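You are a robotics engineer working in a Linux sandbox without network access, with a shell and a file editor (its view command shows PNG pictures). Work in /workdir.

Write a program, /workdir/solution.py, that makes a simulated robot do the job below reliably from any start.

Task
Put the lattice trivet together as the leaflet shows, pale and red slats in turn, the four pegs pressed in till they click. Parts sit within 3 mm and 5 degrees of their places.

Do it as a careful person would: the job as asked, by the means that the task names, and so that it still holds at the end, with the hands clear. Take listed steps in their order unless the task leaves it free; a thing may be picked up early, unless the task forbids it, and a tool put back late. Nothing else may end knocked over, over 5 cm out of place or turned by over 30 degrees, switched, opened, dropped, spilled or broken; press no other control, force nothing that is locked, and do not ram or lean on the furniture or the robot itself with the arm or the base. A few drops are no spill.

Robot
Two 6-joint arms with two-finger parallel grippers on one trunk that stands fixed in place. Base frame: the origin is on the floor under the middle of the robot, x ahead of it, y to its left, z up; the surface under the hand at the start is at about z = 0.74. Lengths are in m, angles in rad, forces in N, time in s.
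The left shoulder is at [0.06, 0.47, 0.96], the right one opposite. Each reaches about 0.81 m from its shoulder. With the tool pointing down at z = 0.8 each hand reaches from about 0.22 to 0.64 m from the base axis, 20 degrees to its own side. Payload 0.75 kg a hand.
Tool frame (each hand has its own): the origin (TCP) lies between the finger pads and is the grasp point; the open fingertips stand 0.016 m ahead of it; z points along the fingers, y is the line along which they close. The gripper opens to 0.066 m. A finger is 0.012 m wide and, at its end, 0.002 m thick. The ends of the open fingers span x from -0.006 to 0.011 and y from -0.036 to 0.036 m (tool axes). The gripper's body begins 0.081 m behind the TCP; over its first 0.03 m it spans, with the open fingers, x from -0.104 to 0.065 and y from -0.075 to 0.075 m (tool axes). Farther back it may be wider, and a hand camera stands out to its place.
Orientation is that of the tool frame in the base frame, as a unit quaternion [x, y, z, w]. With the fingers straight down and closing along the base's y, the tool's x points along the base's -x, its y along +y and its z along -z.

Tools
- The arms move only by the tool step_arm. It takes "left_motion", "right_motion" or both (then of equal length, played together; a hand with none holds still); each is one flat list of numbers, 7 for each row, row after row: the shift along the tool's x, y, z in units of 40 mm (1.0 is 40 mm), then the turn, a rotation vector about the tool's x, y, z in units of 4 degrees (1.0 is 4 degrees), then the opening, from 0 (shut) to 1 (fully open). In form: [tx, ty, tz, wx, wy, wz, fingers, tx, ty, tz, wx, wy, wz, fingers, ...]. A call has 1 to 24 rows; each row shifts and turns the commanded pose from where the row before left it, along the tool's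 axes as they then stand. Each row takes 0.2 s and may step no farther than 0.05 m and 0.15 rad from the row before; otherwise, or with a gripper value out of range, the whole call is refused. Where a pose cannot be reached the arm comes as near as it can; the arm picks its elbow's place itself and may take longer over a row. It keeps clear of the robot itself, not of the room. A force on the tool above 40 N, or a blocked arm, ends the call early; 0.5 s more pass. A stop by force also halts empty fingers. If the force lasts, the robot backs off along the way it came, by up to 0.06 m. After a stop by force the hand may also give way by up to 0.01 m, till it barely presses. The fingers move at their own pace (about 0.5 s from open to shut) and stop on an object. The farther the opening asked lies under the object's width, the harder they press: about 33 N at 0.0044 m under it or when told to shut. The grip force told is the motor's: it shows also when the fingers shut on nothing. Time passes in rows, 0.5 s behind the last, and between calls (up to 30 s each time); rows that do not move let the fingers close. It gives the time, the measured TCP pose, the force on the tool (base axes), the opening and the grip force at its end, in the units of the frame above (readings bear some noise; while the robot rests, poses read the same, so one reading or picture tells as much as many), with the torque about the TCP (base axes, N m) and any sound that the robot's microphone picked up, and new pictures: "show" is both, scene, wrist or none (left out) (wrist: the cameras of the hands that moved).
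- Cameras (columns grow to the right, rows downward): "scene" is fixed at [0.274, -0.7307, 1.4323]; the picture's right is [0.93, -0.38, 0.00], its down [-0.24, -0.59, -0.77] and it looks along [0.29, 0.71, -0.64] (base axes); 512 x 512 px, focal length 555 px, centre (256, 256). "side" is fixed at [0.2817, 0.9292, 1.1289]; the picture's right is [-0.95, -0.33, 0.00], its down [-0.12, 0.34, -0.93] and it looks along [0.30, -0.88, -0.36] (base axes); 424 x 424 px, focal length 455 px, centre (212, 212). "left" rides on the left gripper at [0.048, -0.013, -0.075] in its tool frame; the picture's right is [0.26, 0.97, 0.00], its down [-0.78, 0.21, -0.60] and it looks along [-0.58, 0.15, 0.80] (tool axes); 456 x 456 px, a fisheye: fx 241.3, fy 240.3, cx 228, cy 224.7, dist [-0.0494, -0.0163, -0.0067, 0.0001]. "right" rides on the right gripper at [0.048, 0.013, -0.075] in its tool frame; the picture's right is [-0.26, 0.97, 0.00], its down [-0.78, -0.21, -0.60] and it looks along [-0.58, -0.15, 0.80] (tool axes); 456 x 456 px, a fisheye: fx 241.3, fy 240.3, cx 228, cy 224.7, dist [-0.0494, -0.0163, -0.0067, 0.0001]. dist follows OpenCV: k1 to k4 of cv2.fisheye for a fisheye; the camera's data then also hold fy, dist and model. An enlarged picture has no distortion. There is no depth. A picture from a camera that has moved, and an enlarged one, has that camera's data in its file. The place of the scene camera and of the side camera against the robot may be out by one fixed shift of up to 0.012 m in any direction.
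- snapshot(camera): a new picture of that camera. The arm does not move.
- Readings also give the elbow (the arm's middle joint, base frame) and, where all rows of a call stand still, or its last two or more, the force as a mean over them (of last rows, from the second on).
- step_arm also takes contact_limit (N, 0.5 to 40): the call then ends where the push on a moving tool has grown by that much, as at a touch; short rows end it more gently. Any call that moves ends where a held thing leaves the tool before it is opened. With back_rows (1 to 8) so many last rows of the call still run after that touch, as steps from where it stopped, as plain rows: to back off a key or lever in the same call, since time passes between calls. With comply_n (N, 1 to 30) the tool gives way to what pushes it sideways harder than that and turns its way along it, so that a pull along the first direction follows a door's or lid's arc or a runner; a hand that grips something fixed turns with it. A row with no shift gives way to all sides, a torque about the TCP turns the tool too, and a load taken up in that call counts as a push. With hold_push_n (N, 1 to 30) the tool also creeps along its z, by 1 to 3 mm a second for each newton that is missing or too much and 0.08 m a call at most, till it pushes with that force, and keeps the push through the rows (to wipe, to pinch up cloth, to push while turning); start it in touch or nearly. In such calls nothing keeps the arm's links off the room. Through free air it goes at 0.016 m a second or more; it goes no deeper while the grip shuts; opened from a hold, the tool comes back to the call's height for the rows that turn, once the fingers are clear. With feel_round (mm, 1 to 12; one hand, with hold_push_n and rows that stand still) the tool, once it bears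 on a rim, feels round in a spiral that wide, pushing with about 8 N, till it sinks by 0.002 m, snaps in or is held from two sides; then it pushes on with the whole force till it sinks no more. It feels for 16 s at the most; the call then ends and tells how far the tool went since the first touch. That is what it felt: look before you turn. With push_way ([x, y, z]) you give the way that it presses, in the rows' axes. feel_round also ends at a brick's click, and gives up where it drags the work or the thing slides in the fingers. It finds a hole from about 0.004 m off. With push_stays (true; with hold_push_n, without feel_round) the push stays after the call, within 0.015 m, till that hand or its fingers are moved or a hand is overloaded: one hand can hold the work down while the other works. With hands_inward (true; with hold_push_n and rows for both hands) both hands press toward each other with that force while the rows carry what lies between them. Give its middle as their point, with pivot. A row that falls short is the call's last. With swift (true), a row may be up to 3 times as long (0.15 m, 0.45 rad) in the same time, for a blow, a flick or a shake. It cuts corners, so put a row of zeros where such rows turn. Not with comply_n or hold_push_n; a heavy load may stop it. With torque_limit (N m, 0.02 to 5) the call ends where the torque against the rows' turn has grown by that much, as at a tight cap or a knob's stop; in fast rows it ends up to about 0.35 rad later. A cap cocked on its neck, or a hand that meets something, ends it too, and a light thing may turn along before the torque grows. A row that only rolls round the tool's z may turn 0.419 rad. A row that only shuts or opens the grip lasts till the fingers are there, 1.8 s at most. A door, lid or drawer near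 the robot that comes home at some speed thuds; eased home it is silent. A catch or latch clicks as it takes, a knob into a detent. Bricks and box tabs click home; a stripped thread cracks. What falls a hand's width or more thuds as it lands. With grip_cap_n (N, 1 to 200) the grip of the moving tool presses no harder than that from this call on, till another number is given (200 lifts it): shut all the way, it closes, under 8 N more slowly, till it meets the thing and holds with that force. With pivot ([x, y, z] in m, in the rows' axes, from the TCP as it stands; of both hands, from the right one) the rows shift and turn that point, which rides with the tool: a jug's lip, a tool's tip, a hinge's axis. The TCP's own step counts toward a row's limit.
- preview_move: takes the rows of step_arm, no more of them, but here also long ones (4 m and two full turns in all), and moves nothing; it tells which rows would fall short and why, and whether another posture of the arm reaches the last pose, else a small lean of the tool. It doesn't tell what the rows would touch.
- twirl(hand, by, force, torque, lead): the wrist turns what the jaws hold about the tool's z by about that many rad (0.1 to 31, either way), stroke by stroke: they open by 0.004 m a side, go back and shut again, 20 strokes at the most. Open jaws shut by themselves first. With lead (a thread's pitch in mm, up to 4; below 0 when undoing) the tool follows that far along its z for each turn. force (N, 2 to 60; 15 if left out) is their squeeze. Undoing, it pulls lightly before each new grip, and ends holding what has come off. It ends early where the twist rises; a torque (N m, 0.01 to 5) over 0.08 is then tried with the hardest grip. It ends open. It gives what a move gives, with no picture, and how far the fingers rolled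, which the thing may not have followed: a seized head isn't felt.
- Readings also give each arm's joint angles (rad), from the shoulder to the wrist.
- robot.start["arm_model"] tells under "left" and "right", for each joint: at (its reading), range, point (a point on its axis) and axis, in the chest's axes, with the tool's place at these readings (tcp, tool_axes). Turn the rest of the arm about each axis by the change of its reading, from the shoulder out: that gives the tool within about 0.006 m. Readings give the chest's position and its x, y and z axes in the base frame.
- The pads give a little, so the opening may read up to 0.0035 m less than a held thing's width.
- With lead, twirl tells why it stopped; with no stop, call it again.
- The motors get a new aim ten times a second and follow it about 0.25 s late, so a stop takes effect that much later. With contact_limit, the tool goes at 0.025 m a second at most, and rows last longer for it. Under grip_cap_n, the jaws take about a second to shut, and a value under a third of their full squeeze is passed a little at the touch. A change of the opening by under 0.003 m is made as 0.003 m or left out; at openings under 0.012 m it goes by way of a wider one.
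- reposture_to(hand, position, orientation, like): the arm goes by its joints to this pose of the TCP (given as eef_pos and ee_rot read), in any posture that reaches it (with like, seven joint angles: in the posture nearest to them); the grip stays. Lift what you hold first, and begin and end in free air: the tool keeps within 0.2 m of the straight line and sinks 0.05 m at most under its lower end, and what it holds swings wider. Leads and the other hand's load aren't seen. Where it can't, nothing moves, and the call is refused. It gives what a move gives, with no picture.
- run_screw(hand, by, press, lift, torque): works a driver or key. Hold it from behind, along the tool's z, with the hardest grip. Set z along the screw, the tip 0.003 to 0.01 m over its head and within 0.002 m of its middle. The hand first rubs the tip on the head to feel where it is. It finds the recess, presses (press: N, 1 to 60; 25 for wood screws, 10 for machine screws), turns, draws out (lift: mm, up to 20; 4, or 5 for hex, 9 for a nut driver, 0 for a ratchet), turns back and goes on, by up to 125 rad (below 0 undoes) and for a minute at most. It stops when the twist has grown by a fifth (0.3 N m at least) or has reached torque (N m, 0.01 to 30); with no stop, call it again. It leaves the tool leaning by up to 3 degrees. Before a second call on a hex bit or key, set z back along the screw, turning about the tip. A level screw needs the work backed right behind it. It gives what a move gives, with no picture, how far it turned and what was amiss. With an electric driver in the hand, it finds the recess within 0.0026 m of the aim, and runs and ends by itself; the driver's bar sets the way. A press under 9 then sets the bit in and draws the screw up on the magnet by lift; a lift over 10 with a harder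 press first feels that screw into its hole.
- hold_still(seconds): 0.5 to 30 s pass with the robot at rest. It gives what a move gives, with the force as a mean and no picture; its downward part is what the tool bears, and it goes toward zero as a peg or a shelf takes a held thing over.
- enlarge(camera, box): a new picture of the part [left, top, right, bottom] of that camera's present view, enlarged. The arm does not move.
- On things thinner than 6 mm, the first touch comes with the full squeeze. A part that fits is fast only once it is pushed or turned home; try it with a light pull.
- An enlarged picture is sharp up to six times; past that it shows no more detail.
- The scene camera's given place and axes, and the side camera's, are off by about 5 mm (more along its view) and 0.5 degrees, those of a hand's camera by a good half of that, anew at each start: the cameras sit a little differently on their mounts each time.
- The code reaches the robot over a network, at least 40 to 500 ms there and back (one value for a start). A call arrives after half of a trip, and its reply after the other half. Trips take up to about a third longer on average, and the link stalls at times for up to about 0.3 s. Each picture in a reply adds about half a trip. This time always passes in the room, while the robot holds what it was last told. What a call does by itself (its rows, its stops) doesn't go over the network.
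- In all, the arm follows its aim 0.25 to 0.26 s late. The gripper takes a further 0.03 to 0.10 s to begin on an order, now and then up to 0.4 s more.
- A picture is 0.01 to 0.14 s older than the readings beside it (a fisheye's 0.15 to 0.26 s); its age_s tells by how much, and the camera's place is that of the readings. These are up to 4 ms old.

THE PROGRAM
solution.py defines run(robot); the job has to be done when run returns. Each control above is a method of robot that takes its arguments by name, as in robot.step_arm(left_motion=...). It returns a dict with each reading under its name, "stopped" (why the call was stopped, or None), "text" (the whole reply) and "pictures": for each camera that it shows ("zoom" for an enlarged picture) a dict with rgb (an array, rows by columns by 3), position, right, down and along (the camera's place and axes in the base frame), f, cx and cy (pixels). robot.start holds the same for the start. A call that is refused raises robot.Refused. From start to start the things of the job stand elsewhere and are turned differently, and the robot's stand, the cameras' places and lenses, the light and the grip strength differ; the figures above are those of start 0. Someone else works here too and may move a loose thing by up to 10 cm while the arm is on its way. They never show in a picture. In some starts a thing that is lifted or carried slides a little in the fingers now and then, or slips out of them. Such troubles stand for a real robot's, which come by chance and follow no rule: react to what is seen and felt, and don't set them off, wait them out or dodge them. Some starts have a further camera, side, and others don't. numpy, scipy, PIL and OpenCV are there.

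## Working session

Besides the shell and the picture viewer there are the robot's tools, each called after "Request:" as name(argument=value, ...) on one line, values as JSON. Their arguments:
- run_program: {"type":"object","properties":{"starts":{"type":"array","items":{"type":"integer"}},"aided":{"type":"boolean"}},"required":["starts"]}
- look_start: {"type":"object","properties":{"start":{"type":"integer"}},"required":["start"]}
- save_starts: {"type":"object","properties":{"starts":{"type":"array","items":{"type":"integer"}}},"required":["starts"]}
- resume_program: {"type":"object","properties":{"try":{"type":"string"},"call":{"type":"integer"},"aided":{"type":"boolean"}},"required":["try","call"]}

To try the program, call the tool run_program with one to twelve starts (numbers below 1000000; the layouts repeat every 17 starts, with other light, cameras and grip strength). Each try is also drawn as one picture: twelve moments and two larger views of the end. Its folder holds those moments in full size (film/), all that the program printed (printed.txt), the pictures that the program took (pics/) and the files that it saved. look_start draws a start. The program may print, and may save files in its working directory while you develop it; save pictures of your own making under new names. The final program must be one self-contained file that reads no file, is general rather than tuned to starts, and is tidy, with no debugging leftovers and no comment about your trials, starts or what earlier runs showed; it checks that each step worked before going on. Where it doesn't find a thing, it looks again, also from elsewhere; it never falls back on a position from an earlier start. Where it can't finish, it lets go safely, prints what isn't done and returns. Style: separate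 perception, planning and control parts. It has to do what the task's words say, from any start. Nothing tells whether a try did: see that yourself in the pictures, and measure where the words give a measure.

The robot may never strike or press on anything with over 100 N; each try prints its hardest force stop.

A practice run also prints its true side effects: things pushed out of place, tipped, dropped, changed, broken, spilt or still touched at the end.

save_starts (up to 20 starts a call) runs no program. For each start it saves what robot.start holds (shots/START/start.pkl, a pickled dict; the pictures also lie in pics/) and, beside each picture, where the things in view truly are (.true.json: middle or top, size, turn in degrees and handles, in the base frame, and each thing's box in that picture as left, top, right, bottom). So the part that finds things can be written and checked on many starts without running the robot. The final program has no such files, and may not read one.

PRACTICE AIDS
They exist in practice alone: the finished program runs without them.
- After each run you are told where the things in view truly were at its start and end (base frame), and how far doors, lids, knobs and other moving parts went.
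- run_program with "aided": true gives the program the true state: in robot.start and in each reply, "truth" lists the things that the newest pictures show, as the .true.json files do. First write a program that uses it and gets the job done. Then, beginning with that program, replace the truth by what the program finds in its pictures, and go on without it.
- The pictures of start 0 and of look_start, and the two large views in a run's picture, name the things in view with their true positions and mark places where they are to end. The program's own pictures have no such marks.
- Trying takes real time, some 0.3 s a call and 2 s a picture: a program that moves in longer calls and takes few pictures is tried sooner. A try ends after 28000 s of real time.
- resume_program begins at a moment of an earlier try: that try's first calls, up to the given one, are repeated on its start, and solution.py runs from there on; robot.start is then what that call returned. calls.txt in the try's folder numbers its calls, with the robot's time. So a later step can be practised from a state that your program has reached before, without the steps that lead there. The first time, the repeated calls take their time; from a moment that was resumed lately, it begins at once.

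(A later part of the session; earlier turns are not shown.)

```bash
cd /workdir/runs; ls -la --time-style=full-iso 043_start7/cp_* | awk '{print $7,$9}' | sort | sed -n '1p;$p'; ls -la --time-style=full-iso 042_start7/cp_* | awk '{print $7,$9}' | sort | sed -n '1p;$p'; grep -vE "   ease|align|trivet|push |hole |closely|over |found|boards|drags|turned" 043_start7/notes.txt | cut -c1-170 | awk '{ k=$1 $3; if (k==p && ($3=="seat"||$3=="search"||$3=="sight")) next; p=k; print}' | head -150
```

```text
08:34:12.194057746 043_start7/cp_386.pkl
09:29:00.725453010 043_start7/cp_1200.pkl
08:20:44.865303309 042_start7/cp_319.pkl
08:28:59.053321371 042_start7/cp_502.pkl
#386  == checkpoint [7] clock 0 cpu 1
#392 [n073] search [ 578.  -253.4  760. ] 0.045 [('red slat', array([ 577., -252.,  745.]), 89, 0.84, 0.68)]
#392  SLIDE red slat right [ 577.2 -252.3  745.4] [-0.4 34.   0. ]
#397  slide [-2.2 -0.7  0.8] [-2.7 -2.5  7.1]
#398  slide [-2.1 -0.7  0.7] [-7.2 -2.9 11.3]
#399  slid [ 4.9 -6.9  1. ] [-8.  -5.9  7.9]
#408 [n075] search [ 577.  -235.3  760. ] 0.050 [('red slat', array([ 584., -226.,  746.]), 90, 0.96, 0.81)]
#408  PICK red slat right [ 583.7 -225.7  745.7] 0.533 0.026 0.026 17.894 [-20.1  -0.    6.6]
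#412 [n077] pick red slat 0.963 0.883 0.823 [ 1.   0.8  1.2 -0.   0.1 -0.3]
#415  close_on [-0.3  1.4  4.9  0.9 -0.1  0.5] None
#416  gap 0.025
#418 [n078] load 0.804 0.677 [ 2.7 -2.1  1.4 -1.4 -0.2 -0.6] 0.025
#422 [n079] load 0.741 0.687 [-0.3  1.9  0.2  0.1  0.1 -0.2] 0.025
#425 [n080] offer 0.907 0.735 0.770 [8.7 3.5 4.6 0.9 1.  1.6]
#428  close_on [-0.4 -0.  -5.2  1.  -0.2 -0. ] None
#429  gap 0.025
#434 [n081] load 0.746 0.522 [ -0.2 -12.7   3.9   1.    0.1  -1.2] 0.025
#438 [n082] load 0.650 0.530 [-10.9  14.8  -3.8  -0.2  -0.3  -0.1] 0.025
#441 [n083] offer 0.936 0.891 0.777 [-20.3  -1.3 -13.    0.5   0.6  -0.4]
#444  close_on [ 3.2  0.4 -1.9  0.8 -1.4 -0.7] None
#445  gap 0.011
#450 [n084] load 0.769 0.355 [13.2 11.6 -7.  -0.8  0.2 -2.3] 0.011
#450  fit red slat 7 0.005 right 1.073
#453 [n085] load 0.523 0.359 [ -1.  -24.   -4.1   0.6   0.    0.4] 0.011
#453 [n086] frame 0.693 0.469 [ 2.5  1.3 -1.4 -0.   0.4  0.1]
#456 [n087] sight 0.563 0.638 [-0.6 11.7  0.8  0.3  0.7 -0.8]
#462  stage 0 14.716 [ 0.1  6.6 -1.8 -0.7 -0.6 14.7] [0.8 1.2 2.4]
#463  stage 0 10.327 [ 0.   2.1 -1.5 -0.5  0.7 10.3] [-0.9  0.1  3.8]
#464  stage 0 5.789 [ 1.   3.9  1.3 -0.8  0.2  5.8] [-2.6 -0.6  2.8]
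#465  stage 0 1.295 [ 1.1  3.8  1.5 -0.7  0.5  1.3] [-2.7 -1.4  3.8]
#467 [n089] sight 0.695 0.626 [-21.4   4.4   2.6  -0.4  -1.2   0.9]
#467  down -0.209 1.466 [ 0.3 -0.4  0.6]
#470  == checkpoint [8, 9] clock 1047 cpu 18
#477 [n091] seat 7 0.694 0.740 [17.4  1.8 -1.6 -0.7 -0.3  0. ]
#477  == checkpoint [8, 9] clock 1057 cpu 20
#477  PICK end bar left [552.8 240.6 756. ] 0.413 0.028 0.028 1.975 [-21.5  -0.   12.5]
#481 [n093] pick end bar 0.909 0.686 0.835 [ 1.6  5.9 -3.1  0.   0.2  1.1]
#484  close_on [ 2.6  0.6  1.5 -0.2  0.2 -1.3] None
#485  gap 0.027
#487 [n094] load 0.661 0.618 [-10.1 -10.6  -0.9   0.3  -0.2   1.2] 0.027
#487  fit end bar 8 0.182 left 0.972
#490 [n095] load 0.641 0.618 [ 1.8 38.9  3.1 -0.3  0.4  1.2] 0.027
#490 [n096] frame 0.645 0.399 [ 3.1 -2.6  0.6  0.8  0.1  1. ]
#494  stage 0 0.288 [-0.3  1.2  0.3] [-2.5  4.4  2.1]
#495 [n097] load 0.634 0.629 [ -7.3 -15.4   5.6   0.4   0.5   1.5] 0.027
#495  down -2.503 0.742 [-0.5  0.9 -0.9]
#498  == checkpoint [9] clock 1097 cpu 22
#504 [n098] seat 8 0.674 0.653 [38.2  2.5 -1.4  0.8  0.9 -1.1]
#504  == checkpoint [9] clock 1105 cpu 24
#504  PICK end bar right [ 705.9 -354.5  754.8] 0.712 0.028 0.028 23.682 [-16.2  -0.   25.6]
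#508 [n100] pick end bar 0.798 0.768 0.722 [ 1.2 -4.3 -2.  -0.2 -1.4  0.2]
#511  close_on [ 1.   1.4  2.4 -0.3  0.1  1.6] None
#512  gap 0.027
#514 [n101] load 0.671 0.541 [ -1.2 -12.2  -4.4   0.5  -0.2  -0.7] 0.027
#514  fit end bar 9 0.377 right 29.489
#518 [n102] load 0.766 0.542 [-4.4 -0.5  0.5  0.2 -0.1 -0. ] 0.027
#518 [n103] frame 0.792 0.352 [-3.   2.8  1.7 -0.8  0.2 -1.2]
#522  stage 0 0.451 [ 0.1 -0.3  0.5] [0.  0.8 3.7]
#523 [n104] load 0.740 0.541 [-9.7 -5.7 -0.4  0.1 -0.4  0.8] 0.027
#523  down -1.254 1.284 [0.5 0.3 0. ]
#526  == checkpoint [10, 11, 12, 13] clock 1148 cpu 26
#533 [n105] seat 9 0.746 0.686 [30.3  1.9 -4.1 -0.1 -0.6 -0.8]
#533  == checkpoint [10, 11, 12, 13] clock 1161 cpu 28
#540 [n107] search [483.4 339.3 760. ] 0.045 [('peg', array([485., 339., 750.]), 78, 0.74, 0.82)]
#540  PICK peg left [484.5 339.2 750.4] 0.409 0.018 0.018 24.363 [ 2.5 -0.   9. ]
#543 [n109] pick peg 0.732 0.757 0.527 [23.3  8.8 -4.9  1.6 -1.8  8.4]
#546     reply ['stopped in row 9 (left hand): the force on the tool passed its limit at 46 N (the readings are from after the stop); the commanded pose is now the measur
#546  close_on [ 28.7   3.6 -12.1  -1.   -4.2 -31.7] stopped in row 9 (left hand): the force on the tool passed its limit at 46 N (the readings are from after the stop); 
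#549  TROUBLE the fingers missed their hold 
#555 [n110] search [482.  330.8 760. ] 0.050 [('peg', array([484., 339., 751.]), 78, 0.72, 0.78)]
#555  == checkpoint [10, 11, 12, 13] clock 1206 cpu 37
#561 [n112] search [545.2 346.8 760. ] 0.045 [('peg', array([545., 346., 750.]), 76, 0.58, 0.82)]
#561  PICK peg left [545.5 346.1 750.2] 1.131 0.018 0.018 22.135 [ 2.5 -0.  13. ]
#564 [n114] pick peg 0.538 0.716 0.828 [-21.5  24.6   4.7   1.1   0.7   0.3]
#567  close_on [-1.1  4.7 -7.1  1.3  0.7 -1.3] None
#568  gap 0.016
#570 [n115] load 0.810 0.604 [ 2.3 25.6 -4.  -1.9  0.3  2. ] 0.016
#571  fit peg 11 0.106 left 61.181
#574 [n117] load 0.928 0.610 [-3.1 -2.   5.7  0.9 -0.3 -2. ] 0.016
#575 [n119] frame 0.743 0.485 [ 4.7 -2.7 -2.6  1.2  0.8  1.4]
#575  endbar 8 0.631 0.472 [38.2  2.5 -2.5 -2.   0.6 -1.1]
#580  aim [-1.  -2.4  5.7] [0.3 0.9] [-1.6 -1.6  0.1]
#584  aim [ 1.  -0.5  6.1] [0.1 1.1] [-1.2 -2.   0.3]
#589  bar [-1.1 -0.1 -4.8] [-5.5  4.1  2.3]
#592  probe [-0.7  1.   5. ] [0. 0. 0.] [-2.2  2.7  9.1]
#596  probe [3.7 1.6 5.1] [2.8 0.  0. ] [ 3.9 -2.3  6.9]
#600  probe [-2.2  3.5  4.8] [-1.4  2.4  0. ] [-2.2  1.6  9.3]
#604  probe [-1.8 -2.5  4.1] [-1.4 -2.4  0. ] [ 2.7 -4.   5. ]
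#608  probe [1.1 4.4 4.6] [1.4 2.4 0. ] [-7.7  7.6 12.8]
#612  probe [-2.2 -0.7  6.9] [-2.8  0.   0. ] [ 2.4 -3.1  6.2]
#616  probe [ 2.7 -2.   4.7] [ 1.4 -2.4  0. ] [ 4.6 -1.2 11. ]
#620  probe [-2.3 -2.9  4.9] [-1.4 -2.4  0. ] [ 5.4 -5.2  7. ]
#624 [n124] load 0.864 0.624 [ -1.4 107.7   2.6  -1.2  -0.2   0. ] 0.016
#625  fit peg 10 inf left 65.957
#625  TROUBLE the peg does not go into its place 
#640 [n126] search [359.6 179.7 760. ] 0.050 [('peg', array([359., 181., 751.]), 76, 0.84, 0.72)]
#640  == checkpoint [10, 11, 12, 13] clock 1381 cpu 49
#647 [n128] seat 8 0.694 0.886 [42.9  3.4  9.5  4.6  1.  -0.6]
#653 [n130] seat 8 0.682 0.887 [53.9  5.2  5.8  4.7  1.  -0.6]
#653  TROUBLE the end bar does not lie in its place 
#659 [n132] search [287.5   7.4 760. ] 0.050 []
#665 [n134] search [287.5   7.4 760. ] 0.140 [('end bar', array([381., 164., 739.]), 93, 0.6, 0.54)]
#665  == checkpoint [8] clock 1435 cpu 67
#672 [n136] search [381.2 163.7 760. ] 0.045 []
#672  TROUBLE no end bar is in sight 
#672  == checkpoint [8] clock 1457 cpu 75
#709 [n149] survey
#709 [n150] locate (array([396.6, -60.8, 765.3]), np.float64(-33.48248711906898), np.float64(0.6742974940704569))
#717 [n151] search [381.9 166.3 760. ] 0.045 []
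#724 [n153] search [281.7  23.5 760. ] 0.045 [('end bar', array([290.,  16., 770.]), 2, 0.43, 0.77)]
#724  PICK end bar left [290.3  16.2 770.4] 0.966 0.028 0.028 18.204 [-42.   -0.   28.4]
#727 [n155] pick end bar 0.013 0.479 0.375 [  1.3  -7.4   6.1  -6.8 -27.6  -1.1]
#727  TROUBLE the end bar is not where it was 
#733 [n156] search [290.3  16.2 760. ] 0.050 [('end bar', array([290.,  16., 770.]), 2, 0.48, 0.75)]
#733  == checkpoint [8] clock 1589 cpu 113
#733  PICK end bar left [290.3  16.1 770.3] 1.288 0.028 0.028 2.884 [74.5 -0.  12.5]
#736 [n158] pick end bar 0.488 0.535 0.448 [ 0.8  3.5  4.3 -0.   0.2 -0.3]
#739  close_on [ 0.2  1.3 -0.4 -0.4 -0.2 -1.1] None
#740  gap 0.027
#742 [n159] load 0.417 0.402 [-10.2  32.8   0.5  -0.9  -0.1   1.2] 0.027
#742  fit end bar 8 0.204 left 1.646
#745 [n160] load 0.358 0.402 [-4.5 -4.2  1.5  0.2 -0.2 -0.3] 0.027
#745 [n161] frame 0.692 0.265 [0.3 2.7 2.7 0.2 1.2 0.9]
#749  stage 0 0.392 [0.  0.  0.4] [ 1.1 -1.6  2.8]
#750 [n162] load 0.472 0.402 [ 2.9  3.2 -4.4 -0.5 -0.   0.8] 0.027
#750  down -0.521 0.591 [0.2 0.5 0. ]
#753  == checkpoint [10, 11, 12, 13] clock 1626 cpu 115
#759 [n163] seat 8 0.645 0.806 [47.8  4.7  2.7 -0.2 -0.2 -0.3]
#759  == checkpoint [10, 11, 12, 13] clock 1638 cpu 117
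#759  PICK peg left [358.9 180.6 751.2] 0.263 0.018 0.018 16.964 [ 2.5 -0.   9. ]
#762 [n165] pick peg 0.914 0.857 0.826 [ 2.  29.9 -0.6  0.8 -0.1  0.5]
#765  close_on [ 1.2 -3.7  3.6  0.  -0.8 -0.1] None
#766  gap 0.016
#768 [n166] load 0.919 0.601 [-0.7  3.   1.2 -0.3  0.1  0.1] 0.016
#769  fit peg 11 0.105 left 60.847
#772 [n168] load 0.890 0.598 [ 0.2 -1.6 -0.4  0.  -0.1  0.3] 0.016
#773 [n170] frame 0.726 0.486 [10.6 -1.8 -1.8  1.2 -0.4 -0.5]
#773  endbar 8 0.621 0.473 [47.8  4.7 -0.8 -1.6  0.4 -0.3]
#778  aim [-0.9 -1.7  5.2] [0.  0.5] [-1.2 -1.3 -0.6]
#782  bar [-1.1  0.7 -4.8] [-6.2  4.8  2.9]
#785  probe [1.8 0.3 4.7] [0. 0. 0.] [ 2.6 -2.3  6.1]
#789  probe [3.1 1.  4.6] [2.8 0.  0. ] [ 4.2 -1.1 11.1]
#793  probe [-0.5  3.   4.8] [-1.4  2.4  0. ] [ 5.3 -4.8  6.6]
#797  probe [-0.6 -2.4  4.5] [-1.4 -2.4  0. ] [ 6.9 -4.8  9.1]
#801  probe [-0.4  4.7  4.8] [1.4 2.4 0. ] [-3.1  2.8 10.1]
#805  probe [-2.9 -1.2  6.2] [-2.8  0.   0. ] [ 3.6 -5.3  4.7]
#809  probe [ 1.  -2.5  5. ] [ 1.4 -2.4  0. ] [ 5.4 -1.6  7.8]
#813  probe [-3.6 -2.1  5.5] [-1.4 -2.4  0. ] [-4.5  1.8  5.7]
#817 [n173] load 0.852 0.605 [ 3.8 45.2 -6.4  0.2 -0.3 -1.2] 0.016
#818  fit peg 10 inf left 64.981
```

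```bash
cd /workdir/runs; for r in 039_start* 041_start* 040_start5 038_start12; do echo -n "$r "; ls -la --time-style=full-iso $r/n*.pkl | awk '{print substr($7,1,8)}' | sort | sed -n '1p;$p' | tr '\n' ' '; tail -1 $r/printed.txt; done; grep -vE "   ease|align|trivet|push |hole |closely|over |found|boards|drags|turned" 043_start7/notes.txt | cut -c1-170 | awk '{ k=$1 $3; if (k==p && ($3=="seat"||$3=="search"||$3=="sight")) next; p=k; print}' | tail -n +151
```

```text
039_start1 01:36:05 02:28:25 clock 1975 calls 976 cpu 161
039_start10 01:36:29 02:47:01 clock 2255 calls 1157 cpu 194
039_start11 01:35:42 02:50:00 clock 2435 calls 1027 cpu 170
039_start13 01:36:26 02:03:58 clock 1230 calls 649 cpu 125
039_start14 01:35:44 02:29:50 clock 2198 calls 980 cpu 179
039_start2 01:35:43 02:42:19 clock 2235 calls 1036 cpu 168
039_start3 01:36:07 02:32:05 clock 2238 calls 1057 cpu 184
039_start4 01:36:27 03:06:01 clock 2455 calls 1172 cpu 178
039_start5 01:36:25 02:14:28 clock 1615 calls 832 cpu 158
039_start6 01:35:42 02:36:20 clock 2062 calls 857 cpu 162
039_start8 01:36:06 02:48:49 clock 2204 calls 1001 cpu 153
039_start9 01:36:05 02:06:24 clock 1426 calls 664 cpu 124
041_start0 06:29:13 06:58:45 clock 1704 calls 778 cpu 308
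041_start7 06:29:12 07:19:12 clock 2572 calls 1159 cpu 438
040_start5 04:04:14 04:07:15 the runner does not go into its place
038_start12 00:43:33 01:17:52 clock 2855 calls 1280 cpu 113
#818  TROUBLE the peg does not go into its place 
#823     reply ['stopped in row 3 (left hand): touch']
#833 [n175] search [360.3 181.1 760. ] 0.050 [('peg', array([359., 183., 752.]), 75, 0.82, 0.65)]
#833  == checkpoint [10, 11, 12, 13] clock 1785 cpu 126
#840 [n177] seat 8 0.632 0.921 [49.  -0.9  1.1  2.7 -0.1 -0. ]
#840  == checkpoint [10, 11, 12, 13] clock 1804 cpu 129
#840  PICK peg left [358.9 183.4 752. ] 0.669 0.018 0.018 39.574 [ 2.5 -0.   9. ]
#843 [n179] pick peg 0.973 0.934 0.795 [-0.6 22.8 -0.2  0.7 -0.4  1. ]
#846  close_on [-2.2 -0.8 -3.2  1.5  0.8  0.7] None
#847  gap 0.016
#849 [n180] load 0.922 0.555 [ 5.1 24.2 -3.8 -2.1  0.   0.4] 0.016
#850  fit peg 11 0.138 left 38.048
#853 [n182] load 0.848 0.563 [ 6.  -2.5 -4.6  0.1  0.   0.2] 0.016
#854 [n184] frame 0.619 0.258 [ 0.9  0.4  1.2 -1.9  0.5 -0.8]
#854  endbar 8 0.515 0.409 [49.  -0.7  7.6  2.9 -0.1 -0. ]
#859  aim [0.9 0.5 4.1] [0.1 0.1] [ 0.6 -0.8  0.3]
#864  bar [ 0.4  0.1 -6.5] [-1.8  0.9  2.1]
#867  probe [-0.5  0.2  6.3] [0. 0. 0.] [ 1.4 -2.1  5.7]
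#871  probe [0.5 0.2 5.4] [2.8 0.  0. ] [-5.2  2.7  5.6]
#875  probe [-0.3  1.9  6.8] [-1.4  2.4  0. ] [ 4.8 -4.3  3.7]
#879  probe [-2.6 -2.6  5.6] [-1.4 -2.4  0. ] [  2.6 -12.1  11.7]
#883  probe [0.5 2.7 2.4] [1.4 2.4 0. ] [ 1.3 -5.2  6.6]
#886  == checkpoint [10, 11, 12, 13] clock 1900 cpu 133
#890 [n187] frame 0.595 0.395 [ 0.6  2.7  1.2 -2.2  1.3 -0.2]
#890  press left 0.156
#893     reply ['stopped in row 8 (left hand): touch']
#893  touch [ 1.1 -1.4 10.7] [ 2.4 -1.8  0.6]
#898     reply ['heard: snap']
#901  == checkpoint [10, 12, 13] clock 1930 cpu 134
#908 [n188] seat 8 0.643 0.700 [45.4  8.1 -0.4  0.5  0.3 -0.5]
#908  == checkpoint [10, 12, 13] clock 1943 cpu 136
#908  PICK peg left [484.2 339.2 750.5] 2.367 0.018 0.018 24.083 [ 2.5 -0.   9. ]
#911 [n190] pick peg 0.671 0.672 0.532 [10.  24.1 -2.5  1.7 -1.1  9.2]
#914     reply ['stopped in row 8 (left hand): touch']
#914  close_on [ 28.2   0.7 -13.5  -1.9  -3.5 -31.6] stopped in row 8 (left hand): the force on the tool changed by as much as was asked; the commanded pose now lies on t
#917  TROUBLE the fingers missed their hold 
#923 [n191] search [482.2 330.  760. ] 0.050 [('peg', array([485., 340., 750.]), 78, 0.72, 0.75)]
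#923  == checkpoint [10, 12, 13] clock 1976 cpu 147
#923  PICK peg left [484.7 339.5 750.2] 0.344 0.018 0.018 11.434 [ 2.5 -0.   9. ]
#926 [n193] pick peg 0.806 0.797 0.823 [26.1  7.4 -4.7  0.4 -1.2  0. ]
#929  close_on [-0.6 -4.2  1.6 -0.7  0.5 -0.5] None
#930  gap 0.017
#932 [n194] load 0.926 0.551 [ -0.   25.2 -12.4   0.7   0.2  -1.1] 0.017
#936 [n196] load 0.951 0.552 [ 0.1  2.5  3.  -0.  -0.1  0.2] 0.017
#940 [n198] offer 0.713 0.930 0.314 [ 0.2  1.8 -0.1 -0.1  0.5 -0.8]
#943  close_on [-0.3  0.3 -1.  -0.3 -0.3 -0.3] None
#944  gap 0.017
#949 [n199] load 0.803 0.433 [-0.2 -7.  -0.   0.  -0.  -1.2] 0.017
#950  fit peg 12 0.002 right 6.604
#953 [n201] load 0.908 0.423 [-1.7 -5.   0.2 -0.1 -0.2  0.9] 0.017
#954 [n203] frame 0.665 0.368 [-1.6  5.8  2.1 -0.4 -1.3  1.1]
#954  endbar 9 0.604 0.440 [30.3  1.9 -4.4 -0.4 -1.1 -0.8]
#959  aim [-0.3 -1.2  5.5] [ 0.2 -0.5] [ 0.5 -0.2  1. ]
#964  bar [ 0.1 -0.2 -4.5] [1.  1.2 1.9]
#967  probe [-0.9 -0.2  2.8] [0. 0. 0.] [ 2.4 -0.2  6.5]
#970  == checkpoint [10, 12, 13] clock 2071 cpu 158
#974 [n206] frame 0.709 0.377 [-1.   4.8  0.5  0.   0.2 -0.4]
#974  press right 0.279
#977     reply ['stopped in row 7 (right hand): touch']
#977  touch [ 0.6  1.6 12.3] [-1.1 -0.1  0.8]
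#984     reply ['heard: snap']
#987  == checkpoint [10, 13] clock 2102 cpu 159
#993 [n207] seat 9 0.700 0.603 [40.5  0.5 -0.1  0.1 -0.7 -0.5]
#993  == checkpoint [10, 13] clock 2108 cpu 161
#1000 [n209] search [593.2  55.7 760. ] 0.045 [('peg', array([592.,  56., 750.]), 79, 0.85, 0.82)]
#1000  PICK peg left [591.7  56.  750.4] 1.142 0.018 0.018 40.515 [ 2.5 -0.  11. ]
#1003 [n211] pick peg 0.903 0.853 0.806 [-4.8 -2.4  1.  -0.3  0.1  0.2]
#1006  close_on [ 4.2 -1.   1.5 -0.  -0.6  0.1] None
#1007  gap 0.016
#1009 [n212] load 0.927 0.430 [-0.6  0.5 -0.9  0.2  0.1 -0.5] 0.016
#1014 [n214] load 0.874 0.432 [ 3.  -8.3  5.5 -0.1 -0.   0.4] 0.016
#1018 [n216] offer 0.410 0.623 0.371 [-0.5  0.2 -0.2  0.7 -2.3  2.3]
#1021  close_on [ 3.4  2.1  1.4 -0.2 -0.7 -0.3] None
#1022  gap 0.016
#1028 [n217] load 0.921 0.454 [ 6.   1.  -1.3  0.4 -0.1  3.3] 0.016
#1029  fit peg 10 0.001 right 12.891
#1032 [n219] load 0.895 0.454 [ 0.8 -9.3 -0.1  0.4  0.  -0.3] 0.016
#1033 [n221] frame 0.721 0.461 [ -5.6 -10.   -6.6  -0.2  -0.1  -0.3]
#1033  endbar 8 0.506 0.538 [45.4  8.1 -1.6  0.7  0.7 -0.5]
#1040  aim [ 0.3 -0.5  5.9] [0.9 0.1] [ 0.1 -1.  -0.9]
#1042  bar [ 0.9  1.7 -2.1] [-0.5 -1.5  6.9]
#1044 [n224] load 0.875 0.484 [-1.6 32.4  0.3 -0.2  0.   0.4] 0.016
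#1051  aim [-0.4 -1.1  5.7] [ 0.2 -0.2] [-0.1 -0.9  0.1]
#1054  bar [-0.8 -0.  -5.5] [1.1 0.3 1.5]
#1057  probe [-0.4 -0.3  7.6] [0. 0. 0.] [1.3 7.  5.6]
#1061  probe [ 3.3 -3.3  5.2] [ 2.3 -1.5 -0. ] [0.  1.1 6.4]
#1065  probe [-3.6  1.3  5.1] [-2.3  1.5  0. ] [2.3 4.9 9.2]
#1069  probe [ 0.5 -3.   5.1] [ 1.2 -0.8 -0. ] [0.9 0.7 8.4]
#1073  probe [-2.  -0.8  4.1] [-1.2  0.8  0. ] [-1.1  0.3  2.9]
#1076  == checkpoint [10, 13] clock 2265 cpu 171
#1080 [n228] frame 0.715 0.511 [ 1.1 -2.2 -0.1 -0.2  0.4  0. ]
#1080  press right 0.140
#1083     reply ['stopped in row 8 (right hand): touch']
#1083  touch [ 0.9  2.5 10.3] [-0.8 -0.2  0.3]
#1087     reply ['heard: snap']
#1090  == checkpoint [13] clock 2291 cpu 173
#1097 [n229] seat 8 0.584 0.664 [51.4  9.  -0.9  0.1  0.8 -0.3]
#1097  == checkpoint [13] clock 2304 cpu 175
#1103 [n231] search [739.1 301.3 760. ] 0.045 [('peg', array([738., 300., 750.]), 79, 0.57, 0.72)]
#1103  PICK peg left [738.2 300.3 750.2] 11.150 0.018 0.034 34.052 [ 2.5 -0.  13. ]
#1106 [n233] pick peg 0.572 0.826 0.822 [ -8.6 -21.2   1.4   0.2   0.4  -0.2]
#1109  close_on [-1.7  4.9 -5.   3.7  1.  -2. ] None
#1110  gap 0.019
#1112 [n234] load 0.545 0.517 [   0.9 -925.7   -0.7    6.1   -0.2   11.3] 0.019
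#1116 [n236] load 0.647 0.596 [  -0.3 -673.1    0.4   11.7   -0.     8.1] 0.019
#1120 [n238] offer 0.239 0.412 0.815 [ 1.2  2.8 -0.   4.5  0.7 -1.6]
#1123  close_on [ 2.8 -2.4  1.5 -0.3 -0.6 -1.1] None
#1124  gap 0.000
#1127  TROUBLE the fingers missed their hold 
#1133     reply ['stopped in row 8 (left hand): touch']
#1142 [n239] search [505.9 458.9 760. ] 0.050 [('peg', array([499., 473., 752.]), 75, 0.82, 0.74)]
#1142  == checkpoint [13] clock 2385 cpu 183
#1142  PICK peg left [499.  472.6 751.6] 0.221 0.018 0.018 15.737 [ 2.5 -0.   9. ]
#1146 [n241] pick peg 0.732 0.700 0.827 [-15.5  57.3   4.4   1.2   0.7   0.1]
#1149  close_on [ 4.7  0.5  6.   0.1  0.1 -1. ] None
#1150  gap 0.016
#1152 [n242] load 0.871 0.600 [-1.6 -5.3  2.8  0.2 -0.  -0.7] 0.016
#1153  fit peg 13 0.789 left 59.851
#1157 [n244] load 0.875 0.603 [ 1.1  3.1 -1.9 -0.2  0.1  1.3] 0.016
#1158 [n246] frame 0.646 0.178 [ -2.5   3.4 -10.3   1.5   0.8   0.9]
#1158  endbar 9 0.706 0.743 [40.5  0.5 -0.8 -0.3 -0.2 -0.6]
#1163  aim [ 1.7 -2.4  6. ] [ 0.8 -0.8] [ 1.4 -1.5 -0.9]
#1169  aim [-0.6 -1.8  9.2] [ 0.6 -0.4] [ 1.2 -1.4 -0.5]
#1174  bar [-0.3  0.2 -7.4] [-7.1  8.   5.7]
#1177  probe [-1.1  0.8  5.1] [0. 0. 0.] [ 1.7 -3.   6.1]
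#1181  probe [-0.1 -2.5  2.3] [ 2.3 -1.6 -0. ] [-1.6  2.   7. ]
#1184  == checkpoint [13] clock 2471 cpu 187
#1188 [n251] frame 0.597 0.206 [ 1.   4.2  1.2  0.7 -2.3 -0.5]
#1188  press right 19.949
#1191     reply ['stopped in row 7 (right hand): touch']
#1191  touch [ 0.3  0.3 12.7] [-1.3 -0.3  1.4]
#1197     reply ['heard: snap']
#1200  == checkpoint [] clock 2505 cpu 188
#1206 [n252] seat 9 0.707 0.541 [28.9  0.7 -8.8 -0.1 -0.3 -0.5]
```

```bash
cd /workdir; ls; wc -l src/*; ls runs | tail -20; ls runs/043_start7 | head -40; ls runs/043_start7/film
```

```text
__pycache__
build.py
dev
lay.py
pics
runs
shots
solution.py
src
start0
   129 src/p0_head.py
   404 src/p1_model.py
   463 src/p2_picture.py
   298 src/p2x_find.py
    83 src/p3_calib.py
   579 src/p4_plan.py
   196 src/p5_arm.py
   498 src/p6_skills.py
   210 src/p7_job.py
  2860 total
036_start12
037_start12
038_start12
039_start1
039_start10
039_start11
039_start13
039_start14
039_start2
039_start3
039_start4
039_start5
039_start6
039_start8
039_start9
040_start5
041_start0
041_start7
042_start7
043_start7
calls.txt
cp_1076.pkl
cp_1090.pkl
cp_1097.pkl
cp_1142.pkl
cp_1184.pkl
cp_1200.pkl
cp_386.pkl
cp_470.pkl
cp_477.pkl
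cp_498.pkl
cp_504.pkl
cp_526.pkl
cp_533.pkl
cp_555.pkl
cp_640.pkl
cp_665.pkl
cp_672.pkl
cp_733.pkl
cp_753.pkl
cp_759.pkl
cp_833.pkl
cp_840.pkl
cp_886.pkl
cp_901.pkl
cp_908.pkl
cp_923.pkl
cp_970.pkl
cp_987.pkl
cp_993.pkl
film
film.png
n073.pkl
n074.pkl
n075.pkl
n076.pkl
n077.pkl
n078.pkl
n079.pkl
n080.pkl
00_709s.png
01_787s.png
02_924s.png
03_1029s.png
04_1143s.png
05_1268s.png
06_1488s.png
07_1652s.png
08_1831s.png
09_2034s.png
10_2374s.png
11_2521s.png
```

```bash
cd /workdir; cat src/p7_job.py
```

```text
# =============================================================================
# The job
# =============================================================================

SETBACKS = (Trouble, ValueError, LookupError, cv2.error)
MOST_TRIES = 12


class Job:
    """Works through the leaflet, and sorts out what goes wrong on the way.

    The doubt is a part that has to be looked for if the step in hand should fail.
    """

    def __init__(self, robot):
        self.worker = Worker(robot)
        self.scene, self.arms = self.worker.scene, self.worker.arms
        self.pressed, self.failed_picks, self.doubt = set(), [], None

    def open_steps(self, steps=range(len(STEPS))):
        return [step for step in steps
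                if step not in self.scene.fitted or (STEPS[step][0] is PEG and step not in self.pressed)]

    def get_ready(self):
        """Calibrates the arms on the empty frame, and finds what lies on the table."""
        for arm in self.arms:
            arm.reposture(rest_posture(arm))
        self.worker.locate_frame()
        self.worker.calibrate(views=5)
        for _ in range(2):
            if any(map(self.scene.missing, KINDS)):
                self.worker.survey()

    def bring_frame_near(self):
        """Drags the frame to where the arms can do the open steps best."""
        scene, stay = self.scene, self.worker.stay
        for _ in range(5):
            room = room_map(scene.table, [TRUNK] + scene.fixtures + scene.loose)
            plans = plan_drags(self.arms, scene.frame.pose, [STEPS[step] for step in self.open_steps()], room)
            strokes = (plan_stroke(self.arms, strokes[0], scene) if strokes else () for _, strokes in plans)
            stroke = next(stroke for stroke in strokes if stroke is not None)
            note('drags', plans[0][0], len(plans[0][1]), bool(stroke))
            if not stroke:
                break
            self.worker.drag(*stroke)
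        if self.worker.stay > stay and not scene.fitted:
            self.worker.calibrate(views=3)

    def choose_pick(self, steps):
        """The best pick for these steps, of a part that is known well enough."""
        scene, shape = self.scene, STEPS[steps[0]][0]
        if not any(part.shape is shape for part in scene.loose):
            self.worker.survey([shape])
        for _ in range(6):
            parts = [part for part in scene.loose if part.shape is shape]
            if not parts:
                raise Trouble(f"no {shape.name} is in sight")
            pick = plan_pick(self.arms, scene, steps, self.failed_picks)
            part, cost = (pick.part, pick.cost) if pick else (min(parts, key=lambda part: part.inspected), np.inf)
            if not part.inspected and (shape is PEG or cost > TIGHT_COST):
                self.worker.search(part.position, 0.045, shape)
            elif cost < TIGHT_COST or not self.dislodge(part, cost):
                break
        if not pick or pick.part not in scene.loose:
            raise Trouble(f"the {shape.name} can't be gripped where it lies")
        return pick

    def dislodge(self, part, cost):
        """Slides a part that is hard to grip where it lies, and finds it again; tells whether there was a way."""
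        part.inspected, slide = False, plan_slide(self.arms, self.scene, part, cost)
        if slide:
            arm, tools = slide
            note('SLIDE', part.shape.name, arm.side, part.position * 1000, (tools[-1] - tools[0])[:3, 3] * 1000)
            self.doubt = part
            self.worker.slide(arm, tools)
            part.pose = shift((tools[-1] - tools[0])[:3, 3] / 2) @ part.pose
            self.recover()
        return bool(slide)

    def confirm(self, step):
        """Counts a step's part as fitted only if it is seen to lie in its place."""
        self.doubt = self.scene.placed(step)
        part = self.worker.look_at_seat(step)
        if part:
            self.scene.fitted[step] = part
        elif not self.scene.peg_in(step):
            del self.scene.fitted[step]
            self.pressed.discard(step)
            raise Trouble(f"the {STEPS[step][0].name} does not lie in its place")
        self.scene.fitted[step].inspected, self.doubt = True, None

    def fit_one(self, steps):
        """Takes a part to the place of one of these steps."""
        worker, pick = self.worker, self.choose_pick(steps)
        arm, self.doubt = pick.arm, pick.part
        note('PICK', pick.part.shape.name, arm.side, pick.part.position * 1000, pick.cost, pick.width, pick.span, np.arccos(-pick.tool[2, 2].clip(-1, 1)) / DEG, pick.load.position * 1000)
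        self.failed_picks.append(pick.tool)
        worker.pick(pick)
        for _ in range(3):
            if not np.isfinite(plan_fitting(arm, self.scene, steps)[0]):
                arm = worker.hand_over(arm, steps)
        worker.fit(arm, steps)
        self.failed_picks.pop()
        self.doubt = None

    def press_home(self, step):
        """Presses a standing peg till it clicks; one that won't go down counts as loose again."""
        scene = self.scene
        for _ in range(2):
            clicked, proud = self.worker.press(step)
            if clicked or proud < 0.005:
                self.pressed.add(step)
                scene.fitted[step].inspected = clicked
                return
        self.doubt = Thing(PEG, shift((proud - 0.0015) * Z) @ scene.placed(step).pose)
        del scene.fitted[step]
        scene.loose.append(self.doubt)
        raise Trouble("the peg does not click in")

    def free_hands(self):
        """Sets down what the hands hold; notes where a part may lie that is no longer known."""
        for arm in self.arms:
            if arm.load and arm.gap < EMPTY_GAP:
                self.doubt, arm.load = arm.held, None
            if arm.load:
                self.doubt = self.worker.set_down(arm)
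            if arm.opening < 1:
                self.worker.let_go(arm, arm.gap)

    def recover(self):
        """Gets the hands free, and looks for the part in doubt: close by, then farther around."""
        self.free_hands()
        if self.doubt:
            scene, shape, spot, self.doubt = self.scene, self.doubt.shape, self.doubt.position, None
            pictures = self.worker.search(spot, 0.05, shape)
            near = [board for board in scene.fixtures[:2] if distance_from(board, spot) < 0.08]
            note('boards', [board_match(pictures, board) for board in near])
            if any(board_match(pictures, board) < FAIR_MATCH for board in near):
                self.worker.survey([shape])
            if scene.missing(shape):
                self.worker.search(spot, 0.14, shape)

    def unchecked(self):
        """The fitted steps that have not been looked at since they were done or touched."""
        return [step for step, part in self.scene.fitted.items() if not part.inspected]

    def advance(self):
        """Does the next thing: presses a standing peg, checks what was done last, or fits another part."""
        standing = [step for step in self.open_steps() if step in self.scene.fitted]
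        if standing:
            self.press_home(standing[0])
        elif self.unchecked():
            self.confirm(self.unchecked()[0])
        else:
            self.fit_one(self.next_steps())

    def next_steps(self):
        return next(filter(None, map(self.open_steps, GROUPS)), [])

    def start_over(self):
        """Forgets where the parts for the next steps lie, and looks for them all over the table."""
        for shape in {STEPS[step][0] for step in self.next_steps()}:
            self.scene.loose = [part for part in self.scene.loose if part.shape is not shape]
            self.worker.survey([shape])

    def assemble(self):
        failures, troubled = collections.Counter(), True
        while self.open_steps() or self.unchecked():
            stage = len(self.open_steps())
            try:
                if troubled:
                    self.recover()
                    if failures[stage] % 4 == 3:
                        self.start_over()
                    self.bring_frame_near()
                troubled = False
                checkpoint(self, self.next_steps())
                self.advance()
            except SETBACKS as trouble:
                note('TROUBLE', trouble, '' if isinstance(trouble, Trouble) else traceback.format_exc())
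                troubled, failures[stage] = True, failures[stage] + 1
                if failures[stage] == MOST_TRIES:
                    raise
                print(f"Trying again: {trouble}.")

    def finish(self):
        self.free_hands()
        for arm in self.arms:
            self.worker.rest(arm)


def persist(action, tries=3):
    """Runs an action, again after a setback; tells whether it got through."""
    for _ in range(tries):
        try:
            action()
            return True
        except SETBACKS as trouble:
            note('TROUBLE', trouble, '' if isinstance(trouble, Trouble) else traceback.format_exc())
            print(f"Setback: {trouble}.")
    return False


def run(robot):
    job = Job(robot)
    if persist(job.get_ready):
        persist(job.assemble, tries=1)
    persist(job.finish)
    left = [STEPS[step][0].name for step in job.open_steps() + job.unchecked()]
    print("Not done: " + ", ".join(left) + "." if left else "The trivet is put together.")
```

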